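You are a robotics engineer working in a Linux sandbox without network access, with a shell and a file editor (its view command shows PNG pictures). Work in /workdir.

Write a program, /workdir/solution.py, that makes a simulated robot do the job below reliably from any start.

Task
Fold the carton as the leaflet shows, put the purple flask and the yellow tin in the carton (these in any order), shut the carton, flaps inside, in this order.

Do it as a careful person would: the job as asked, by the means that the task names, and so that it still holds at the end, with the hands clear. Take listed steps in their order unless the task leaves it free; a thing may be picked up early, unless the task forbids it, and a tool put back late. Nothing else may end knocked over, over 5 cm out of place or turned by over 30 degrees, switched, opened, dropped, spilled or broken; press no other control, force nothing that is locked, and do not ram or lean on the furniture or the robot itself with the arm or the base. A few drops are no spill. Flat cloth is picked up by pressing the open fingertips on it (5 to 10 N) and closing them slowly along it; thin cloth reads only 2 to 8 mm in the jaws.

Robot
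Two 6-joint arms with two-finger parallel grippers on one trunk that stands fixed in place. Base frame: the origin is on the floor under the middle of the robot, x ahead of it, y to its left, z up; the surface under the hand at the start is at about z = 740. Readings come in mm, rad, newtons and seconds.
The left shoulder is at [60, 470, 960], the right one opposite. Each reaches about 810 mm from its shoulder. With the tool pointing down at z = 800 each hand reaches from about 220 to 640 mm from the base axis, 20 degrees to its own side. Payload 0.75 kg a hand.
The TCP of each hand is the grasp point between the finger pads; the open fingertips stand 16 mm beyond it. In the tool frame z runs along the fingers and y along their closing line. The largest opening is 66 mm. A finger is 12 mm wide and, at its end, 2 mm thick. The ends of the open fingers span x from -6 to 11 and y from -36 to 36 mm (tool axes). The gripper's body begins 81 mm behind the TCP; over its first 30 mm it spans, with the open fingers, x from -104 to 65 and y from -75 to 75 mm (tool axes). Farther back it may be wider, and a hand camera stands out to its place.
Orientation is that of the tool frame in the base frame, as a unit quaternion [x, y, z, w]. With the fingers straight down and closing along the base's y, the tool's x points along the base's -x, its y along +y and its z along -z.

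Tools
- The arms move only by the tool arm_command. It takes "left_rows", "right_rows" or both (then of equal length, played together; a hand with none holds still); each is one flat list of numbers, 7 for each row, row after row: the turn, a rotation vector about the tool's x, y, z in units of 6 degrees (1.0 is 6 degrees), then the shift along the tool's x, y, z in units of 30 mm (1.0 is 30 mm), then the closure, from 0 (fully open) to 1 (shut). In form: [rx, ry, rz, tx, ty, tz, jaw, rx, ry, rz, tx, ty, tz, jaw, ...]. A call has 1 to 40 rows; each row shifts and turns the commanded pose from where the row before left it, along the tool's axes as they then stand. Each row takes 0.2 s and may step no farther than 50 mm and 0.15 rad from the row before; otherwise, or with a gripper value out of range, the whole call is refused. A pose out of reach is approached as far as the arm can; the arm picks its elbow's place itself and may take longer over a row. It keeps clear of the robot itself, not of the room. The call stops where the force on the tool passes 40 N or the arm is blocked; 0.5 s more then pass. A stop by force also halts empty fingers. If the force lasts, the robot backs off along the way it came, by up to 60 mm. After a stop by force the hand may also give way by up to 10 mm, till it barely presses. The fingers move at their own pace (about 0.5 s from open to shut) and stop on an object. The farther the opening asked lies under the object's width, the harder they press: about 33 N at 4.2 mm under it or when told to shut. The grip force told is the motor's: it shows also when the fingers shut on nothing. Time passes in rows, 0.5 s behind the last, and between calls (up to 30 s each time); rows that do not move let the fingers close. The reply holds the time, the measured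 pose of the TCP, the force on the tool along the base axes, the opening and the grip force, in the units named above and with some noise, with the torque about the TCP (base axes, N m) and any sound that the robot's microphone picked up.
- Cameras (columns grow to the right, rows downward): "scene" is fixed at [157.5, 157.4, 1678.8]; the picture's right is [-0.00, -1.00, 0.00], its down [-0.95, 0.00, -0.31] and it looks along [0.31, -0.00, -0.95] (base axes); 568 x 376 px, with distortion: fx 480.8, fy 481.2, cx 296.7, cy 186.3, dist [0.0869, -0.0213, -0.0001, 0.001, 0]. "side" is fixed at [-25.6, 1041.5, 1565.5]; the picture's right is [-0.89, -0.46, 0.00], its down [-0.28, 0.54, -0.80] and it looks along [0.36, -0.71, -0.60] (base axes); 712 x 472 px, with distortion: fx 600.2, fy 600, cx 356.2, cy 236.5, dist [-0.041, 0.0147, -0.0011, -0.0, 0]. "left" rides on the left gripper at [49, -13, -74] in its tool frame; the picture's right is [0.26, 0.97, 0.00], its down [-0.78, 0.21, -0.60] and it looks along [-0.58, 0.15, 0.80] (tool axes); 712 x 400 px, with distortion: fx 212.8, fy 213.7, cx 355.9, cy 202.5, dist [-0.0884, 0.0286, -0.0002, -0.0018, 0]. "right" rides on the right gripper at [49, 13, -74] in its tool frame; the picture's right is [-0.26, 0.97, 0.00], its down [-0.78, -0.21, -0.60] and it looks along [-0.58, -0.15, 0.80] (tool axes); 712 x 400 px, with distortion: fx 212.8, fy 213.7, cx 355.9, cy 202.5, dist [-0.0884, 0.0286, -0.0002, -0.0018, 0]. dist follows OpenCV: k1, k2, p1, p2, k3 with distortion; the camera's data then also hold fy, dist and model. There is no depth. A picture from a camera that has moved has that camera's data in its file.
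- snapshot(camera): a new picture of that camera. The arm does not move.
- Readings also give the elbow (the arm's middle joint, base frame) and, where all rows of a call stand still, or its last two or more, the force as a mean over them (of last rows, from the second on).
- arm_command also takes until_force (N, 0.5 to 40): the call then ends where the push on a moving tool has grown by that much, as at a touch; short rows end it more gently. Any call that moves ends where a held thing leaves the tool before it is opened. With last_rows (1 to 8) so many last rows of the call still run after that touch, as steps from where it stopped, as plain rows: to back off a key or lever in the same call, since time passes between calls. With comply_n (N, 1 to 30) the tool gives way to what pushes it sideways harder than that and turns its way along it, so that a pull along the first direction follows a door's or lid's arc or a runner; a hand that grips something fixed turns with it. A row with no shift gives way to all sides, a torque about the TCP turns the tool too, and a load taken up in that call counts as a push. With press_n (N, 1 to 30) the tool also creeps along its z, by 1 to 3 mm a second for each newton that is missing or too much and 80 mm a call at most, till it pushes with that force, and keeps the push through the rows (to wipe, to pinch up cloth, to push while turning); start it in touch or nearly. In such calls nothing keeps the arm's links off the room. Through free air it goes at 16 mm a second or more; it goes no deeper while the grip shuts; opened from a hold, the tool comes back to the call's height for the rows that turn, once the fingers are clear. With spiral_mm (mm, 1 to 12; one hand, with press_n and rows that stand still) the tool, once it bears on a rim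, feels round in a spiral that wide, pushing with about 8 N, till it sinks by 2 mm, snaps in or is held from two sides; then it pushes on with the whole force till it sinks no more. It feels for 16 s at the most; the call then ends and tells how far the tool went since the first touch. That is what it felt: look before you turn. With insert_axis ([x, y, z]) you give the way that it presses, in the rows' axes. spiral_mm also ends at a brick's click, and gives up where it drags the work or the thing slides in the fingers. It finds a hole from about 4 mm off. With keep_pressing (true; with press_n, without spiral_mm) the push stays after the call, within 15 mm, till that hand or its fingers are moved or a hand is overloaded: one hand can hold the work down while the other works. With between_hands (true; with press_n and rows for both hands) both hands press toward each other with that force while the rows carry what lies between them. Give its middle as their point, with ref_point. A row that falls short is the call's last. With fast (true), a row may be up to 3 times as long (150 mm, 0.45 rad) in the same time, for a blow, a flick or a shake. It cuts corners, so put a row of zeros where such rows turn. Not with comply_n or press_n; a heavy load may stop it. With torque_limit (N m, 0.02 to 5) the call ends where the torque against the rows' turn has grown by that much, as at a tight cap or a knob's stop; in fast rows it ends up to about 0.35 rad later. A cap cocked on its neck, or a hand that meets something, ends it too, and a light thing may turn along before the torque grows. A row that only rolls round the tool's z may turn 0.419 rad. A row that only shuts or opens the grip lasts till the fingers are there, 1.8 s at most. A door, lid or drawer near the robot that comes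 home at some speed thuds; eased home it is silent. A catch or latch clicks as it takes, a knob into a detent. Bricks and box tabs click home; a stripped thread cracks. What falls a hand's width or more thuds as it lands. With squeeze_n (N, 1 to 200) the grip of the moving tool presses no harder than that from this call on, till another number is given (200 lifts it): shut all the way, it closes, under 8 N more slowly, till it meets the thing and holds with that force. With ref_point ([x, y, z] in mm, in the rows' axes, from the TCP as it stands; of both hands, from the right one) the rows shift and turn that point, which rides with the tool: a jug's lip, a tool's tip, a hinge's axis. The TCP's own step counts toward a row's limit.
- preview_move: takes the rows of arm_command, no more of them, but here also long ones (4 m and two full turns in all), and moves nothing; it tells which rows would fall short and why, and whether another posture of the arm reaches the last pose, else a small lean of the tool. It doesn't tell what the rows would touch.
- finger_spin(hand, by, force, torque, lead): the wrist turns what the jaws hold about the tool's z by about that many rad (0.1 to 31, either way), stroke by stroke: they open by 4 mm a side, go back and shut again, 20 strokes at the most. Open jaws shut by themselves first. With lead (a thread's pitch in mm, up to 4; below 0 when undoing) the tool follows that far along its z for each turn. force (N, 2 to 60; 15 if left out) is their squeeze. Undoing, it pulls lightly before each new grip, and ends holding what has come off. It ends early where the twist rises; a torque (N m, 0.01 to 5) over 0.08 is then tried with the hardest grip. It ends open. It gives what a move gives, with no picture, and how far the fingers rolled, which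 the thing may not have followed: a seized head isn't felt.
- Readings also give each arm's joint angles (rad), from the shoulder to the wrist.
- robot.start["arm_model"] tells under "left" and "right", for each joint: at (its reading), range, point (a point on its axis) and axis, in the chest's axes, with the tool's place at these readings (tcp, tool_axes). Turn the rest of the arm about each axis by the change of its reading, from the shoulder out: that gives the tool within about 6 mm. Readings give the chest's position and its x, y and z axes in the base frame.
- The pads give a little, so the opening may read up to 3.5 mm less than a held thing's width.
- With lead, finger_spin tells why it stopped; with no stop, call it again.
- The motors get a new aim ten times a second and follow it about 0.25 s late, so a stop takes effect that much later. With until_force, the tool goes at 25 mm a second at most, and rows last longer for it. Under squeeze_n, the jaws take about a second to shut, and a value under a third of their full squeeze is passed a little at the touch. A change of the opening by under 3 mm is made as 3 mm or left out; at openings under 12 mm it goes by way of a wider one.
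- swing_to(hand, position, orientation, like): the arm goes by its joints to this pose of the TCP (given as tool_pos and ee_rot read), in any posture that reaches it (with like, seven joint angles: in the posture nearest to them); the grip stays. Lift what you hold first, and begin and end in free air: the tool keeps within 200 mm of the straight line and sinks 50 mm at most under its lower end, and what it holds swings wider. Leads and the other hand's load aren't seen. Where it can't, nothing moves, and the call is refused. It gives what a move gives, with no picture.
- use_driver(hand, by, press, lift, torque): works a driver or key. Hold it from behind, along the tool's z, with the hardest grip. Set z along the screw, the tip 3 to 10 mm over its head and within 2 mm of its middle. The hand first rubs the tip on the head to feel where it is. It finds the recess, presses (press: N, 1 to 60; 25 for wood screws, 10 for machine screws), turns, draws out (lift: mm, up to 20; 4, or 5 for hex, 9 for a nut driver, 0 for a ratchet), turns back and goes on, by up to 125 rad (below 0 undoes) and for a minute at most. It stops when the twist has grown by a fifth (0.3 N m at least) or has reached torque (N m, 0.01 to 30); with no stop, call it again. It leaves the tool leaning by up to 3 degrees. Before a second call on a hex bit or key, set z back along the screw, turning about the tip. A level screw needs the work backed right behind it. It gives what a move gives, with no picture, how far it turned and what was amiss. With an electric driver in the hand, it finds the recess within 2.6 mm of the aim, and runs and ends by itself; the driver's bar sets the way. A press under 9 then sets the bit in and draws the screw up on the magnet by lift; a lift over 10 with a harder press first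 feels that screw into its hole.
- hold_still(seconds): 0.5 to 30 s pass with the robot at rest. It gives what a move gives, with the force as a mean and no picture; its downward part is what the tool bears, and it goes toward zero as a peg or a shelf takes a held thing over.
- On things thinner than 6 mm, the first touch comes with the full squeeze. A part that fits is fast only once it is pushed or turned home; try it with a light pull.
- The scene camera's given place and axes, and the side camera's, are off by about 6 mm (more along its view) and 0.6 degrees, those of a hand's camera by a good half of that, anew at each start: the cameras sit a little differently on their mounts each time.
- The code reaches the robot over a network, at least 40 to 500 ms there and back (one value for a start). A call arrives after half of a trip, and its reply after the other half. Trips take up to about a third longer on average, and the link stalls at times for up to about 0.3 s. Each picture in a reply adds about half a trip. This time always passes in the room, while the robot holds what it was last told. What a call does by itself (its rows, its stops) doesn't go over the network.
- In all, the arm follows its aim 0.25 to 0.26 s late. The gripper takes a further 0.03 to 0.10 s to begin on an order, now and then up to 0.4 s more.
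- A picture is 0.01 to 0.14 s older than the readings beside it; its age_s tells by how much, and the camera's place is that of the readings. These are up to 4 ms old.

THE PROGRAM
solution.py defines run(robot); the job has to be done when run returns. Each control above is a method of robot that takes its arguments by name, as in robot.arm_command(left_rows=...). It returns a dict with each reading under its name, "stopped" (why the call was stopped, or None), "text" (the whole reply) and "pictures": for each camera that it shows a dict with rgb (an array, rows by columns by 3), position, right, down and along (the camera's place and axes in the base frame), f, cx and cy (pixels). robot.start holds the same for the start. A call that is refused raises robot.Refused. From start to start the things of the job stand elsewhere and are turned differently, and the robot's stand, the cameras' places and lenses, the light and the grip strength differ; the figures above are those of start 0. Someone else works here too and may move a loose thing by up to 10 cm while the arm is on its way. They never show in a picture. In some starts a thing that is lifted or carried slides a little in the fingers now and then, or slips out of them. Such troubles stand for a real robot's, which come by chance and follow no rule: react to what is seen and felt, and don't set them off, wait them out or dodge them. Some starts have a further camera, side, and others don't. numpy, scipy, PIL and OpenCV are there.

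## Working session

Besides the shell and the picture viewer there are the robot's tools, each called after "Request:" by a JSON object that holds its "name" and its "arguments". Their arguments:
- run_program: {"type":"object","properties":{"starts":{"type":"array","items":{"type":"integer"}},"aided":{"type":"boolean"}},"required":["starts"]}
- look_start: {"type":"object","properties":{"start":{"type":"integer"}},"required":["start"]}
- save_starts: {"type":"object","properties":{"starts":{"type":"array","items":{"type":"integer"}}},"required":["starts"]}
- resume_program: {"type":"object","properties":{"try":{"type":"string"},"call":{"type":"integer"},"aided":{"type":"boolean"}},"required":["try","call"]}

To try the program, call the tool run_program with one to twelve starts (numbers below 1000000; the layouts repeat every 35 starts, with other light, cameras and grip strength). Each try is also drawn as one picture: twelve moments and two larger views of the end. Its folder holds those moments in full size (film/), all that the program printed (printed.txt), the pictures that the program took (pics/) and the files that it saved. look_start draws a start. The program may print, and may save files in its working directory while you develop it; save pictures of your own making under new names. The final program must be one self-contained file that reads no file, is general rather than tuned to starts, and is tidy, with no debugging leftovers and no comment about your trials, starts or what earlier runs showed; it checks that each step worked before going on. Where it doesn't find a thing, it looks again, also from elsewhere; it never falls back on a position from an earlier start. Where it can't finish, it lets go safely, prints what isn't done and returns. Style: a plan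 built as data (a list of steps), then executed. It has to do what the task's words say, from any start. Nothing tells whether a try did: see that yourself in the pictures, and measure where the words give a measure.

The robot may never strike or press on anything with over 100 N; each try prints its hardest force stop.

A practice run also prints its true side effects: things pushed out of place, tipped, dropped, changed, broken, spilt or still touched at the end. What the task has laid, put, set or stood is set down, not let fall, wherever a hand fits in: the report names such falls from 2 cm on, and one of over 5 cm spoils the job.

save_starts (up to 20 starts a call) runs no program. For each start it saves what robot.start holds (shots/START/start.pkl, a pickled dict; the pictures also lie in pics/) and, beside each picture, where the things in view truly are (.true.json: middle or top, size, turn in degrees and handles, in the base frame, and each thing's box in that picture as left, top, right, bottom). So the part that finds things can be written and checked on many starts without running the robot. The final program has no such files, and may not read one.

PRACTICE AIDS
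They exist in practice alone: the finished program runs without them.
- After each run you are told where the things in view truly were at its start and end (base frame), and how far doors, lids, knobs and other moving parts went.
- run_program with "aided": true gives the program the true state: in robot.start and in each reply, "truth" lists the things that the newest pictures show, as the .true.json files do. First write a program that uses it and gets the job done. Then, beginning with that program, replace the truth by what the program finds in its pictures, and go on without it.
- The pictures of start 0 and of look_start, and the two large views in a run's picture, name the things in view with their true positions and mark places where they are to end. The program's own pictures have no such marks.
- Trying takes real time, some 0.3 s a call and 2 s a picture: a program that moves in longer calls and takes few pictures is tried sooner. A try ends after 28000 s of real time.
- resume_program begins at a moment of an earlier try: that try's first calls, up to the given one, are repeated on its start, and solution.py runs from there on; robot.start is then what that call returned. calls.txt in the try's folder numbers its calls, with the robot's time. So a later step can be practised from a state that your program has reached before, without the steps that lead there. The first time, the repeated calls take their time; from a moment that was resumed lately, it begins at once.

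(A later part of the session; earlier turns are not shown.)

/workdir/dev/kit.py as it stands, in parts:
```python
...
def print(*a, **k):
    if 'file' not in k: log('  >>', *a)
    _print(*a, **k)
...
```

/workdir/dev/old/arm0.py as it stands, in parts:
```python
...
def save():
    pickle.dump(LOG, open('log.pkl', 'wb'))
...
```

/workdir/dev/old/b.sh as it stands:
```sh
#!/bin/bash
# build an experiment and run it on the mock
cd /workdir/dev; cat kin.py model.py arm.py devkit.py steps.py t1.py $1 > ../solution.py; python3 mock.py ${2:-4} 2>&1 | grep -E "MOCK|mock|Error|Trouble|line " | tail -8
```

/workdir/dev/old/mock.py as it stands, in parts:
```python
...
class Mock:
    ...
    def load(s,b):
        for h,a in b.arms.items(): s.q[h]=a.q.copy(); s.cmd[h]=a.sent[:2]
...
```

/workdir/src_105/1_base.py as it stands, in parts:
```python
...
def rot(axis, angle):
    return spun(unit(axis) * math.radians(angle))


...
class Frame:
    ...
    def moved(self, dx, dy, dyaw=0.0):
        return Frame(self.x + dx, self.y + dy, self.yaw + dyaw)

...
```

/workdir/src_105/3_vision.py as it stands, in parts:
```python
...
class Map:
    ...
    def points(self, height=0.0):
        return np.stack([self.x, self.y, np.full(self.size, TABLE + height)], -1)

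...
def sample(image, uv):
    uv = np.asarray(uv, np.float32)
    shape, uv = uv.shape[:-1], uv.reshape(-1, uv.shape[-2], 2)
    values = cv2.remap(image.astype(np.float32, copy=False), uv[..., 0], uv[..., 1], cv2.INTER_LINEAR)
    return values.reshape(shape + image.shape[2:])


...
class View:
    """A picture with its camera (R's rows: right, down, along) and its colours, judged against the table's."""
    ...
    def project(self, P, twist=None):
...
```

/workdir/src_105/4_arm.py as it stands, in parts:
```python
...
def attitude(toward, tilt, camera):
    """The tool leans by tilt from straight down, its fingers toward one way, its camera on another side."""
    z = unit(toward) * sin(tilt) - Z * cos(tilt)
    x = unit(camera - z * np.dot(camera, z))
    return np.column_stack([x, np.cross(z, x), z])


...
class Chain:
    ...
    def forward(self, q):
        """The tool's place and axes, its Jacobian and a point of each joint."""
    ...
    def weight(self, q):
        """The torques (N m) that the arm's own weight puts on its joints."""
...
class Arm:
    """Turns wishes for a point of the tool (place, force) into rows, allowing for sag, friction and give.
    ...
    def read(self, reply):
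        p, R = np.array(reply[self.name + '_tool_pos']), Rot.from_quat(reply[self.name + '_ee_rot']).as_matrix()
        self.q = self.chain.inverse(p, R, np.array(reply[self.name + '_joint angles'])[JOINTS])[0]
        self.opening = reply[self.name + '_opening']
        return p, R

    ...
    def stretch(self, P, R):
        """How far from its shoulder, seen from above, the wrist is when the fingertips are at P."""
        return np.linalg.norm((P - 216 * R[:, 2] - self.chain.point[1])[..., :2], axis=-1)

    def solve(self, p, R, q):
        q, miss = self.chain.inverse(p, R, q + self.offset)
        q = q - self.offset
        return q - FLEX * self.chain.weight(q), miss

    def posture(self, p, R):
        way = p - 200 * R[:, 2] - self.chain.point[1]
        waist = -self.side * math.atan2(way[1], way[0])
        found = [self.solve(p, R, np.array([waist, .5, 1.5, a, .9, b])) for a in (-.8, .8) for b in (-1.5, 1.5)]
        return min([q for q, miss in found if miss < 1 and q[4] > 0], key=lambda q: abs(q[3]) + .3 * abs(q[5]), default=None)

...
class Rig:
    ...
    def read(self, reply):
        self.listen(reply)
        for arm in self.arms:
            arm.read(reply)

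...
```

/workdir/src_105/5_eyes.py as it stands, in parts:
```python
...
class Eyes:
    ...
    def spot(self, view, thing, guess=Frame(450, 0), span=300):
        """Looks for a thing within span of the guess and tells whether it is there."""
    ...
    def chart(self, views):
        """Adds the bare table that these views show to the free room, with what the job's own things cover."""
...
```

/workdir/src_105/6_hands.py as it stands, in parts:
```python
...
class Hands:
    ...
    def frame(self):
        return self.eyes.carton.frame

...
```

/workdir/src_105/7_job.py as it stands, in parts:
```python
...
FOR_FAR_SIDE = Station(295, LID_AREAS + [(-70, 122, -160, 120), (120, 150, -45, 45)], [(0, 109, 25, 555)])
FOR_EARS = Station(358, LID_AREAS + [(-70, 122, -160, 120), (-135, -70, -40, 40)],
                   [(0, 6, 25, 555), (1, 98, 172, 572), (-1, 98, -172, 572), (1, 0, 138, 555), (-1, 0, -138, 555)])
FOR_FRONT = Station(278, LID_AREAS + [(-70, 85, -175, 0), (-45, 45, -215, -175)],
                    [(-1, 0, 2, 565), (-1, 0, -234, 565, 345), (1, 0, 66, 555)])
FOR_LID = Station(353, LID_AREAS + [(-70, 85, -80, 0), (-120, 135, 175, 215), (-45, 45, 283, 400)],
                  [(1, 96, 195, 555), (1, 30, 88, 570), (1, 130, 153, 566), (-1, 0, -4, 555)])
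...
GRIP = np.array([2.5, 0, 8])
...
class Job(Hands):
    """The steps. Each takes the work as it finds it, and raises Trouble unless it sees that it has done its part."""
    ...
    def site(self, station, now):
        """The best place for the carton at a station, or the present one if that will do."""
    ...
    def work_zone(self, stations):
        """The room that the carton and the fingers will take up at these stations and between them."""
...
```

```bash
cd /workdir; ls; ls -d */*105* 2>/dev/null | head -20; cat dev/mock.py; cat dev/b.sh
```

```text
__pycache__
dev
pics
runs
shots
solution.py
src
src_058
src_069
src_084b
src_087
src_090
src_101
src_103
src_105
start0
tmp
runs/105_start20
runs/105_start21
runs/105_start22
runs/105_start23
runs/105_start24
runs/105_start25
runs/105_start26
runs/105_start27
runs/105_start28
runs/105_start29
"""contact-free stand-in for the robot: catches crashes, reach problems and near misses before a real try"""
import sys,pickle,glob,json,os,numpy as np,cv2
from scipy.spatial.transform import Rotation as Rot
from scipy.spatial import cKDTree
def box(x,y,z,n=12): return np.array([(a,b,c) for a in np.linspace(*x,2+int((x[1]-x[0])/n)) for b in np.linspace(*y,2+int((y[1]-y[0])/n)) for c in np.linspace(*z,2+int((z[1]-z[0])/n))])
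D405=np.array([(-100-12*u+36*v,y,-88-18*u-23*v) for u in(0,.5,1) for v in np.linspace(0,1,5) for y in(-21,-7,7,21)])
BODY=np.vstack([box((-21,21),(-75,75),(-100,-81),9),box((20,65),(-22,22),(-88,-70),9),D405,box((-70,-28),(-18,18),(-135,-118)),box((-30,30),(-30,30),(-235,-100),15)])
class Mock:
    class Refused(Exception): pass
    def __init__(s,st):
        s.start=pickle.load(open(f'/workdir/shots/{st}/start.pkl','rb'));s.T={}
        for f in glob.glob(f'/workdir/shots/{st}/pics/*.true.json'):
            t=json.load(open(f))
            for x in (t if isinstance(t,list) else t['things']): s.T[x['name']]=x
        s.start.setdefault('text','');s.t=0;s.worst={};s.notes=[]
    def attach(s,g):
        s.g=g;job=s.job=g['JOB'];eyes=job.eyes;s.arms={a.name:a for a in job.rig.arms};Frame=g['Frame']
        s.q={h:a.q for h,a in s.arms.items()};s.cmd={h:a.sent[:2] for h,a in s.arms.items()}
        s.true={n:Frame(*s.T[n]['centre'][:2],s.T[n]['yaw']) for n in('carton','yellow tin','purple flask')}
        f=s.true['purple flask'];s.true['purple flask']=Frame(*f(0,-12,0)[:2],f.yaw)
        view=g['View'](s.start['pictures']['scene']);view.table|=g['grown']((view.light<-.55)&~view.purple,2)>0
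        def spot(v,t,*a):
            if t.frame is None or t.name!='carton': t.frame=s.true[t.name]
            return True
        def seen(*a): job.rig.play(); s.t+=.5; return view
        want={'top':65,'inner':2,'flap':56,'back':19,'far wing':98,'near wing':98}
        def measure(v,n,**k): eyes.carton.angles[n]=want.get(n,87); return eyes.carton.angles[n]
        eyes.spot,eyes.fixed_view,eyes.hand_view,eyes.look,eyes.measure=spot,seen,seen,seen,measure
        eyes.sight=lambda arm:(seen(),g['Sighting'](arm,0,0,0,0,0))[1]
        g['calibrate']=lambda *a:eyes.carton.frame;g['fit']=lambda *a,**k:g['Fit'](eyes.carton.frame,np.zeros(6),0,0,0,0)
        carry=job.carry
        def carried(arm,tilt,item,path):
            way=arm.pose(arm.aim)[1][:,2];flip=way@item.frame.R[:,1]*-arm.side<0
            s.true[item.name]=Frame(*path[-1][:2],180*flip);s.notes.append('%s%s%d(%.0f,%.0f)'%(item.name[0],arm.name[0].upper(),tilt,*path[-1][:2]));carry(arm,tilt,item,path)
        job.carry=carried
        slide=g['Job'].slide
        s.last=None
    def note(s,key,value,limit):
        if value<limit and value<s.worst.get((s.g['STEP'],key),1e9): s.worst[s.g['STEP'],key]=value
    def reply(s):
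        r={k:v for k,v in s.start.items() if k not in('pictures','arm_model')}; r.update(text='click',stopped=None,clock=s.t,pictures={})
        f=s.job.frame
        if f and f is not s.last: s.last=f; s.notes.append('C%d(%.0f,%.0f)'%(s.g['STEP'],f.x,f.y))
        for h,a in s.arms.items():
            p,R=a.chain.forward(a.aim)[:2]; r[h+'_joint angles']=np.insert(a.aim,2,0).tolist(); r[h+'_tool_pos']=p.tolist(); r[h+'_ee_rot']=Rot.from_matrix(R).as_quat().tolist(); r[h+'_opening']=a.gap+3*(s.g['STEP'] in(3,4,7,11,12,13) and 50<a.gap<57)
        return r
    def swing_to(s,hand,position,orientation,like=None):
        s.cmd[hand]=(np.array(position),Rot.from_quat(orientation).as_matrix()); s.t+=1; return s.reply()
    def arm_command(s,left_rows=None,right_rows=None,**kw):
        rows={h:np.reshape(r,(-1,7)) for h,r in(('left',left_rows),('right',right_rows)) if r is not None};n=len(next(iter(rows.values())));assert n<=40 and all(len(r)==n for r in rows.values())
        for k in range(n):
            for h in rows:
                r=rows[h][k];ch=s.arms[h].chain;p,R=s.cmd[h]; assert np.linalg.norm(r[:3])*np.radians(6)<=.15 and np.linalg.norm(r[3:6])*30<=50 and 0<=r[6]<=1,(h,r)
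                s.cmd[h]=(p+R@r[3:6]*30,R@Rot.from_rotvec(np.radians(6)*r[:3]).as_matrix()); q,e=ch.inverse(*s.cmd[h],s.q[h])
                s.note('reach '+h[0],-e,-1);s.note('jump '+h[0],-np.abs(q-s.q[h]).max()*100,-30);s.note('q5 '+h[0],q[4]*100,25);s.q[h]=q
            if k%2==0 or k==n-1:
                B={}
                for h,a in s.arms.items():
                    p,R=a.chain.forward(s.q[h]+s.g['SAG']*a.chain.weight(s.q[h]))[:2];B[h]=p+np.vstack([BODY,s.g['FINGER']+[0,15,0],(s.g['FINGER']+[0,15,0])*[1,-1,1]])@R.T
                    if h in rows: near=B[h][B[h][:,2]<836];s.note('platform '+h[0],near[:,0].min()-178 if len(near) else 99,12)
                if np.linalg.norm(s.cmd['left'][0]-s.cmd['right'][0])<330:
                    d,i=cKDTree(B['left']).query(B['right']);j=d.argmin();s.note('hands',d[j],18)
                    if os.environ.get('V') and d[j]<18:
                        PT=np.vstack([BODY,s.g['FINGER'],s.g['FINGER']]);print(s.g['STEP'],s.g['SPY'].n,k,'%.0f'%d[j],*[s.job.frame.local(s.cmd[h][0]).round() for h in s.arms],PT[i[j]].round(),PT[j].round())
        s.t+=.2*n+.8; return s.reply()
    def hold_still(s,seconds): s.t+=seconds; return s.reply()
if __name__=='__main__':
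    os.makedirs('/workdir/tmp/mock',exist_ok=True); os.chdir('/workdir/tmp/mock')
    for st in map(int,sys.argv[1:]):
        g={};exec(compile(open('/workdir/solution.py').read(),'/workdir/solution.py','exec'),g);m=Mock(st);out=[]
        g['_print']=lambda *a,**k:out.append(' '.join(map(str,a))) if 'file' not in k else print(*a,**k)
        g['run'](m);print(st,'%.0fs'%m.t,*m.notes,*[o for o in dict.fromkeys(out) if not o.startswith(('END','ok to'))],'|',*['%d:%s=%.0f'%(*k,v) for k,v in m.worst.items()],flush=True)
        f=m.job.eyes.free;cv2.imwrite(f'free{st}.png',f[::-1,::-1]*np.uint8(255))
#!/bin/bash
# dev build: b.sh [LAST] [TRUE_ANGLES] [RESUME] [extra.py]
cd /workdir; { cat src/[1-9]_*.py; echo "LAST, TRUE_ANGLES, RESUME = ${1:-99}, ${2:-False}, ${3:-None}"; cat dev/kit.py $4; } > solution.py; python3 -m py_compile solution.py
```

```bash
cd /workdir; for s in 21 22 26 27; do echo == $s; ls runs/105_start$s | head; cat runs/105_start$s/printed.txt | head -20; wc -l runs/105_start$s/calls.txt; done; tail -30 runs/105_start21/calls.txt | cut -c1-260
```

```text
== 21
calls.txt
film
film.png
pics
printed.txt
solution.py
Trouble with "fold up the far side": a move went out of reach
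Trouble with "fold up the far side": a move went out of reach
Trouble with "fold up the far side": a move went out of reach
Trouble with "fold up the far side": a move went out of reach
Trouble with "fold up the far side": a move went out of reach
Not done: fold up the far side; fold up the near side; turn in the back ears; turn in the front ears; bend the inner wall; raise the front wall and roll it over the ears; lock the tabs; make room for the lid; fold the lid's far wing; fold the lid's near wing; fold the lid's flap; loosen the back crease; put the yellow tin in the carton; put the purple flask in the carton, beside the tin; shut the carton, flaps inside
110 runs/105_start21/calls.txt
== 22
calls.txt
film
film.png
pics
printed.txt
solution.py
Trouble with "raise the front wall and roll it over the ears": a move was cut short: stopped in row 24 (left hand): the force on the tool passed its limit at 48 N (the readings are from after the stop); the commanded pose is now the measured one
Trouble with "put the purple flask in the carton, beside the tin": a move went out of reach
Trouble with "put the purple flask in the carton, beside the tin": the left hand cannot reach [578.  63. 860.]
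Trouble with "put the purple flask in the carton, beside the tin": the left hand cannot reach [578.  62. 860.]
Trouble with "put the purple flask in the carton, beside the tin": the left hand cannot reach [578.  62. 860.]
Trouble with "put the purple flask in the carton, beside the tin": the left hand cannot reach [578.  62. 860.]
Trouble with "let go": the left hand cannot reach [578.  61. 860.]
Trouble with "let go": the left hand cannot reach [578.  61. 860.]
Trouble with "let go": the left hand cannot reach [578.  61. 860.]
Trouble with "let go": the left hand cannot reach [578.  61. 860.]
Trouble with "let go": the left hand cannot reach [579.  61. 860.]
Not done: put the purple flask in the carton, beside the tin; shut the carton, flaps inside
369 runs/105_start22/calls.txt
== 26
calls.txt
film
film.png
pics
printed.txt
solution.py
Trouble with "make room for folding": the purple flask is not to be seen
Trouble with "make room for folding": the purple flask is not to be seen
Trouble with "make room for folding": the purple flask is not to be seen
Trouble with "make room for folding": the purple flask is not to be seen
Trouble with "make room for folding": the purple flask is not to be seen
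Not done: make room for folding; fold up the far side; fold up the near side; turn in the back ears; turn in the front ears; bend the inner wall; raise the front wall and roll it over the ears; lock the tabs; make room for the lid; fold the lid's far wing; fold the lid's near wing; fold the lid's flap; loosen the back crease; put the yellow tin in the carton; put the purple flask in the carton, beside the tin; shut the carton, flaps inside
139 runs/105_start26/calls.txt
== 27
calls.txt
film
film.png
pics
printed.txt
solution.py
Trouble with "put the purple flask in the carton, beside the tin": the purple flask is out of reach
Trouble with "put the purple flask in the carton, beside the tin": the purple flask is out of reach
Trouble with "put the purple flask in the carton, beside the tin": the purple flask is out of reach
Trouble with "put the purple flask in the carton, beside the tin": the purple flask is out of reach
Trouble with "put the purple flask in the carton, beside the tin": the purple flask is out of reach
Not done: put the purple flask in the carton, beside the tin; shut the carton, flaps inside
340 runs/105_start27/calls.txt
81 180.5 s snapshot
82 184.9 s arm_command
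83 184.9 s snapshot
84 193.8 s arm_command
85 193.8 s snapshot
86 195.1 s arm_command
87 195.9 s swing_to
88 196.7 s swing_to
89 198.8 s arm_command
90 204.3 s arm_command
91 204.3 s snapshot
92 208.7 s arm_command
93 208.8 s snapshot
94 217.7 s arm_command
95 217.7 s snapshot
96 218.9 s arm_command
97 219.7 s swing_to
98 220.5 s swing_to
99 222.3 s arm_command
100 227.7 s arm_command
101 227.8 s snapshot
102 232.3 s arm_command
103 232.4 s snapshot
104 241.2 s arm_command
105 241.3 s snapshot
106 242.5 s arm_command
107 243.3 s swing_to
108 244.1 s swing_to
109 246.6 s arm_command
110 252.0 s arm_command
```

```bash
cd /workdir; dev/b.sh; (python3 dev/mock.py 21 22 & python3 dev/mock.py 26 27; wait); python3 - <<'E'
import json,glob
for s in range(30):
    T={}
    for f in glob.glob(f'/workdir/shots/{s}/pics/*.true.json'):
        t=json.load(open(f))
        for x in (t if isinstance(t,list) else t['things']): T[x['name']]=x
    if T: print(s,*['%s(%.0f,%.0f,%.0f)'%(n.split()[-1][:6],*T[n]['centre'][:2],T[n].get('yaw',0)) for n in ('carton','yellow tin','purple flask') if n in T])
E
```

```text
21 1045s C1(292,-5) yR12(530,-212) pL30(542,100) C3(306,-40) C4(370,-40) yR12(343,-13) pL24(400,-50) | 3:platform l=-16 4:platform r=11 11:hands=15 12:hands=9 17:hands=13
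26 1095s C1(356,122) pL18(554,120) C3(310,172) C4(350,124) C7(274,48) C11(346,16) yR12(319,43) pL18(376,6) | 4:platform l=-8 4:hands=18 5:platform l=5 6:platform r=4 7:platform l=11 8:platform l=10 8:jump r=-34 11:hands=18 12:platform l=1 12:hands=11 17:hands=14
22 1092s C1(368,192) C3(310,192) C4(370,84) C7(278,56) C11(358,-4) yL12(331,23) pR48(486,-20) pR24(388,2) | 4:hands=17 4:platform l=12 8:jump r=-34 11:hands=16 12:hands=10 16:q5 r=17 16:jump r=-35 17:platform r=8 17:hands=13
27 970s C1(398,-33) C3(310,-48) C4(370,-48) C11(362,-40) yR24(335,-13) Trouble with "put the purple flask in the carton, beside the tin": the purple flask is out of reach FAILED 16 put the purple flask in the carton, beside the tin | 4:platform r=11 11:hands=16 12:hands=9
0 carton(420,178,-11) tin(474,-46,18) flask(596,128,160)
1 carton(316,5,-34) tin(519,-137,-158) flask(518,-2,-115)
2 carton(273,-9,-6) tin(454,-102,-42) flask(495,59,24)
3 carton(315,-132,5) tin(510,-106,103) flask(508,47,-54)
4 carton(344,-38,6) tin(525,-186,-146) flask(524,21,123)
5 carton(318,-2,-12) tin(474,-191,83) flask(543,77,-21)
6 carton(324,-52,-14) tin(520,12,-157) flask(554,-144,-160)
7 carton(346,3,18) tin(518,-86,51) flask(525,-210,163)
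8 carton(405,112,20) tin(600,-30,39) flask(593,190,150)
9 carton(447,53,-3) tin(638,87,-114) flask(513,-157,30)
10 carton(379,123,-10) tin(562,-40,-119) flask(568,166,-98)
11 carton(330,-158,28) tin(566,-143,-143) flask(542,40,-119)
12 carton(345,-22,12) tin(539,-113,116) flask(536,108,-16)
13 carton(298,-48,6) tin(498,-147,-19) flask(490,155,147)
14 carton(372,118,24) tin(585,15,10) flask(557,236,168)
15 carton(319,6,-24) tin(479,-175,75) flask(514,-29,-177)
16 carton(286,-37,-2) tin(499,-205,42) flask(527,8,-11)
17 carton(344,109,33) tin(527,-5,-14) flask(544,219,-83)
18 carton(346,-118,5) tin(538,-21,82) flask(494,132,109)
19 carton(371,47,10) tin(558,-57,170) flask(555,123,90)
20 carton(393,-2,-12) tin(535,-79,-8) flask(608,197,13)
21 carton(292,-5,27) tin(453,-151,-66) flask(509,-1,18)
22 carton(368,192,-8) tin(558,272,-43) flask(559,49,135)
23 carton(418,136,33) tin(537,-52,-170) flask(586,215,23)
24 carton(319,-35,-18) tin(472,-111,-123) flask(546,143,16)
25 carton(305,-83,-6) tin(479,-97,76) flask(501,0,-1)
26 carton(356,122,-35) tin(493,-105,71) flask(557,158,118)
27 carton(398,-33,-11) tin(597,-105,-85) flask(621,75,161)
28 carton(312,-158,-22) tin(517,-8,93) flask(505,94,55)
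29 carton(332,44,2) tin(570,-4,-25) flask(534,204,-22)
```

```bash
cd /workdir; tail -42 runs/105_start22/calls.txt | tr '\n' ';' | cut -c1-1500; echo; ls runs/105_start22/pics | tail -24 | tr '\n' ' '; python3 - <<'E'
import json,glob,numpy as np,pickle
for f in sorted(glob.glob('/workdir/runs/105_start22/pics/*.json'))[-8:]:
    j=json.load(open(f)); print(f.split('/')[-1],{k:np.round(j[k],2).tolist() for k in ('position','along') if k in j})
g={};exec(''.join(open(f).read() for f in sorted(glob.glob('/workdir/src/[1-9]_*.py'))),g)
st=pickle.load(open('/workdir/shots/22/start.pkl','rb'))
a=g['Arm']('left',st)
print(a.chain.range.round(2), a.chain.point.round(1))
for e in np.arange(a.chain.range[2,0],a.chain.range[2,1],.15):
    q=np.array([0,.5,e,0,.9,0]); p,R,J,pts=a.chain.forward(q); print(round(e,2),np.linalg.norm(pts[4]-pts[1]).round(1), np.linalg.norm(p-pts[4]).round(1), a.chain.weight(q).round(1))
E
```

```text
328 1082.3 s arm_command;329 1084.1 s arm_command;330 1084.3 s snapshot;331 1088.5 s arm_command;332 1092.4 s arm_command;333 1092.6 s snapshot;334 1097.1 s arm_command;335 1097.3 s snapshot;336 1103.6 s arm_command;337 1103.9 s snapshot;338 1108.5 s arm_command;339 1112.3 s arm_command;340 1114.0 s swing_to;341 1115.0 s swing_to;342 1118.8 s arm_command;343 1122.9 s swing_to;344 1123.8 s swing_to;345 1126.7 s arm_command;346 1127.8 s swing_to;347 1128.7 s swing_to;348 1130.8 s arm_command;349 1131.8 s swing_to;350 1132.7 s swing_to;351 1134.8 s arm_command;352 1135.7 s swing_to;353 1136.7 s swing_to;354 1138.2 s arm_command;355 1139.2 s swing_to;356 1140.1 s swing_to;357 1141.7 s arm_command;358 1142.7 s swing_to;359 1143.6 s swing_to;360 1145.1 s arm_command;361 1146.2 s swing_to;362 1147.2 s swing_to;363 1148.7 s arm_command;364 1149.7 s swing_to;365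 1150.6 s swing_to;366 1152.2 s arm_command;367 1153.1 s swing_to;368 1154.0 s swing_to;369 1155.6 s arm_command;

344_left.json 344_left.png 351_left.json 351_left.png 354_right.json 354_right.png 356_left.json 356_left.png 365_left.json 365_left.png 368_right.json 368_right.png 370_scene.json 370_scene.png 372_left.json 372_left.png 377_right.json 377_right.png 380_right.json 380_right.png 382_scene.json 382_scene.png 384_left.json 384_left.png 365_left.json {'position': [290.2, 99.2, 960.0], 'along': [0.71, 0.16, -0.68]}
368_right.json {'position': [339.6, -68.3, 955.6], 'along': [0.15, 0.7, -0.7]}
370_scene.json {'position': [434.7, -225.5, 1918.1], 'along': [-0.05, 0.35, -0.94]}
372_left.json {'position': [547.8, 345.4, 900.1], 'along': [0.13, -0.73, -0.67]}
377_right.json {'position': [340.1, -67.6, 954.9], 'along': [0.16, 0.69, -0.71]}
380_right.json {'position': [341.3, -66.4, 954.5], 'along': [0.16, 0.69, -0.7]}
382_scene.json {'position': [434.7, -225.5, 1918.1], 'along': [-0.05, 0.35, -0.94]}
384_left.json {'position': [424.7, 10.3, 825.6], 'along': [0.93, 0.34, -0.1]}
[[-3.05  3.05]
 [-1.82  1.22]
 [ 0.03  3.11]
 [-3.05  3.05]
 [-1.83  2.2 ]
 [-3.05  3.05]] [[  60.2  470.1  912.1]
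 [  60.2  470.1  960.1]
 [ 129.7  442.7 1256.7]
 [ 311.4  371.2 1213.2]
 [ 402.2  335.5 1191.5]
 [ 401.6  336.  1086.8]]
0.03 603.9 199.7 [0.  8.9 3.4 0.  0.9 0. ]
0.18 605.9 199.7 [0.  9.6 4.1 0.  0.9 0. ]
0.33 604.4 199.7 [ 0.  10.1  4.6  0.   0.9  0. ]
0.48 599.5 199.7 [ 0.  10.6  5.1  0.   0.9  0. ]
0.63 591.3 199.7 [ 0.  10.9  5.4  0.   0.8  0. ]
0.78 579.8 199.7 [ 0.  11.1  5.6  0.   0.8  0. ]
0.93 565.0 199.7 [ 0.  11.2  5.7  0.   0.7  0. ]
1.08 547.0 199.7 [ 0.  11.1  5.6  0.   0.6  0. ]
1.23 525.9 199.7 [ 0.  11.   5.5  0.   0.5  0. ]
1.38 501.9 199.7 [ 0.  10.7  5.2  0.   0.4  0. ]
1.53 475.1 199.7 [ 0.  10.3  4.8  0.   0.3  0. ]
1.68 445.6 199.7 [0.  9.7 4.2 0.  0.1 0. ]
1.83 413.6 199.7 [ 0.   9.1  3.6  0.   0.  -0. ]
1.98 379.2 199.7 [ 0.   8.4  2.9  0.  -0.1 -0. ]
2.13 342.8 199.7 [ 0.   7.7  2.2  0.  -0.3 -0. ]
2.28 304.4 199.7 [ 0.   6.9  1.4  0.  -0.4 -0. ]
2.43 264.3 199.7 [ 0.   6.   0.5  0.  -0.5 -0. ]
2.58 222.7 199.7 [ 0.   5.2 -0.3  0.  -0.6 -0. ]
2.73 179.9 199.7 [ 0.   4.3 -1.2 -0.  -0.7 -0. ]
2.88 136.1 199.7 [ 0.   3.5 -2.  -0.  -0.8 -0. ]
3.03 91.5 199.7 [ 0.   2.8 -2.8 -0.  -0.8 -0. ]
```

View /workdir/runs/105_start22/film.png

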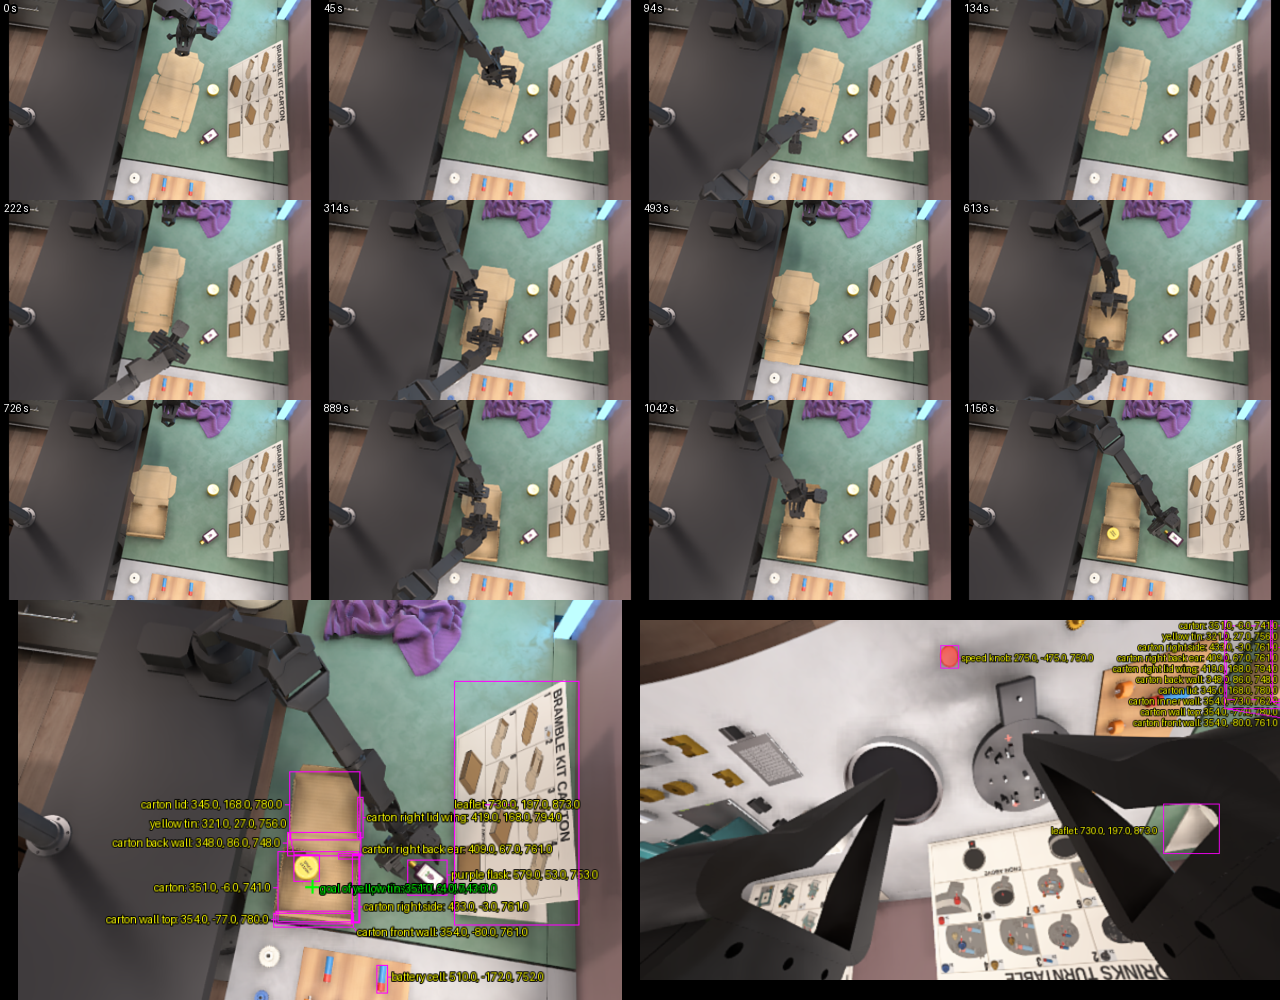

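```bash
cd /workdir; cat > tmp/a.py <<'E'
import json,glob,numpy as np,pickle,cv2
g={};exec(''.join(open(f).read() for f in sorted(glob.glob('/workdir/src/[1-9]_*.py'))),g);globals().update(g)
st=pickle.load(open('/workdir/shots/22/start.pkl','rb'))
a=Arm('left',st)
P0=np.array([567,57,763.]);
for P1 in ([500,110,763],[540,160,763]):
  q=a.posture(P0-attitude(rot(Z,13)@X,48,-rot(Z,13)@X)@GRIP,attitude(rot(Z,13)@X,48,-rot(Z,13)@X))
  for s in np.linspace(0,1,12):
    w=rot(Z,13-103*s)@X;R=attitude(w,48,-w);P=P0+(P1-P0)*s;q,m=a.solve(P-R@GRIP,R,q);print(round(13-103*s),q.round(2),round(m,1),a.stretch(P,R).round())
# free map of 26
from PIL import Image
st=pickle.load(open('/workdir/shots/26/start.pkl','rb'))
class Rb: start=st
job=Job(Rb);eyes=job.eyes
fs=sorted(glob.glob('/workdir/runs/105_start26/pics/*_scene.json'));print([f[-14:] for f in fs])
def pic(f):
    j=json.load(open(f));j['rgb']=np.array(Image.open(f[:-4]+'png').convert('RGB'));
    if 'f' not in j: j['f']=j['fx']
    return j
v=View(pic(fs[1]))
for t in (eyes.carton,eyes.tin,eyes.flask): print(t.name,eyes.spot(v,t),vars(t.frame)['origin'].round(),t.frame.yaw)
eyes.chart([v]);fr=job.frame
for S in (FOR_FAR_SIDE,FOR_EARS,FOR_FRONT,FOR_LID):
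    fr=job.site(S,fr);print(fr.x,fr.y,[job.site(S._replace(nearest=S.nearest+5*k),fr.moved(0,0,10)).origin[:2] for k in (1,2,3,4)])
zone=job.work_zone((FOR_FAR_SIDE,FOR_EARS,FOR_FRONT,FOR_LID))
im=sample(v.rgb,v.project(eyes.room.points())).astype(np.uint8)
m=np.dstack([zone*255,eyes.free*200,eyes.free*200]).astype(np.uint8)
Image.fromarray(np.vstack([im[::-1,::-1],m[::-1,::-1]])).resize((265*3,900),0).save('tmp/s.png')
E
python3 tmp/a.py
```

```text
Traceback (most recent call last):
  File "/workdir/tmp/a.py", line 1, in <module>
    import json,glob,numpy as np,pickle,cv2
  File "/workdir/tmp/re.py", line 1, in <module>
    if os.getcwd().endswith('71'): RESUME = (RESUME[0], 16)
NameError: name 'os' is not defined
```

View /workdir/tmp/s.png

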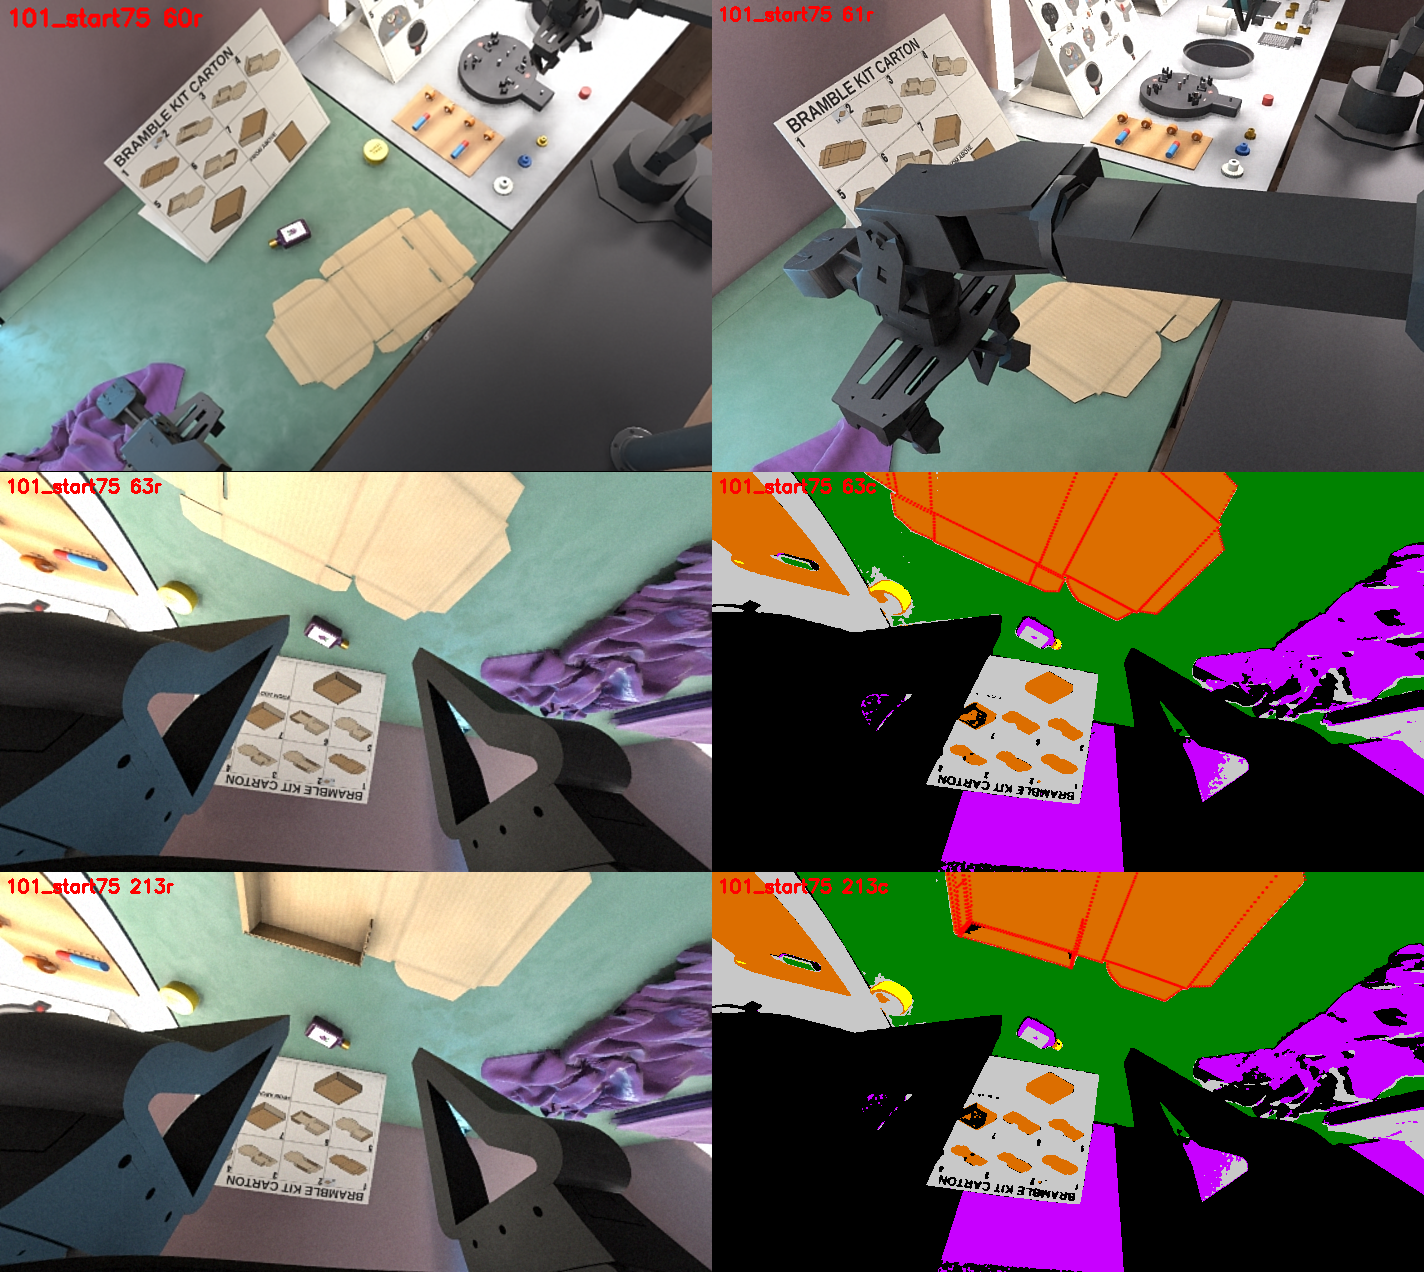

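```bash
cd /workdir; mv tmp/a.py dev/a26.py; python3 dev/a26.py
```

```text
13 [ 0.9   1.17  0.82 -0.95  0.97  1.61] 0.0 570.0
4 [ 0.88  1.04  1.08 -1.06  0.76  1.65] 0.0 539.0
-6 [ 0.85  0.96  1.26 -1.19  0.58  1.68] 0.0 512.0
-15 [ 0.81  0.89  1.4  -1.36  0.41  1.73] 0.0 488.0
-24 [ 0.77  0.85  1.5  -1.64  0.25  1.87] 0.0 469.0
-34 [ 0.72  0.82  1.57 -2.29  0.12  2.38] 0.0 455.0
-43 [ 0.67  0.8   1.62 -3.05  0.11  3.05] 23.0 447.0
-53 [ 0.62  0.78  1.66 -3.05  0.12  3.05] 74.1 445.0
-62 [ 0.57  0.75  1.71 -3.05  0.13  3.05] 126.8 448.0
-71 [ 0.51  0.73  1.77 -3.05  0.15  3.05] 180.5 456.0
-81 [ 0.45  0.7   1.83 -3.05  0.17  3.05] 235.1 468.0
-90 [ 0.39  0.67  1.9  -3.05  0.19  3.05] 290.2 483.0
13 [ 0.9   1.17  0.82 -0.95  0.97  1.61] 0.0 570.0
4 [ 0.87  1.04  1.09 -1.06  0.75  1.65] 0.0 538.0
-6 [ 0.83  0.95  1.28 -1.2   0.56  1.68] 0.0 510.0
-15 [ 0.78  0.89  1.41 -1.39  0.38  1.74] 0.0 486.0
-24 [ 0.72  0.84  1.51 -1.71  0.22  1.91] 0.0 468.0
-34 [ 0.65  0.82  1.58 -2.64  0.1   2.69] 0.0 455.0
-43 [ 0.59  0.8   1.62 -3.05  0.1   3.05] 40.0 449.0
-53 [ 0.53  0.78  1.66 -3.05  0.11  3.05] 94.1 450.0
-62 [ 0.47  0.75  1.71 -3.05  0.12  3.05] 149.7 456.0
-71 [ 0.4   0.73  1.77 -3.05  0.14  3.05] 206.5 468.0
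-81 [ 0.32  0.7   1.83 -3.05  0.16  3.05] 264.2 484.0
-90 [ 0.25  0.67  1.91 -3.05  0.18  3.05] 322.5 503.0
['000_scene.json', '005_scene.json', '006_scene.json', '064_scene.json', '065_scene.json', '067_scene.json', '076_scene.json', '084_scene.json', '100_scene.json', '101_scene.json', '117_scene.json', '118_scene.json', '134_scene.json', '135_scene.json', '151_scene.json', '152_scene.json']
carton True [368. 125. 740.] -35.74266611090644
yellow tin True [ 505. -104.  740.] 0.0
purple flask True [582. 166. 740.] 120.0
310.0 124.0 [array([314., 124.]), array([318., 124.]), array([322., 124.]), array([326., 124.])]
370.0 76.0 [array([374.,  72.]), array([382.,  64.]), array([386.,  60.]), array([390.,  56.])]
294.0 32.0 [array([298.,  32.]), array([298.,  32.]), array([302.,  32.]), array([306.,  28.])]
366.0 -20.0 [array([370., -20.]), array([370., -20.]), array([374., -20.]), array([378., -20.])]
```

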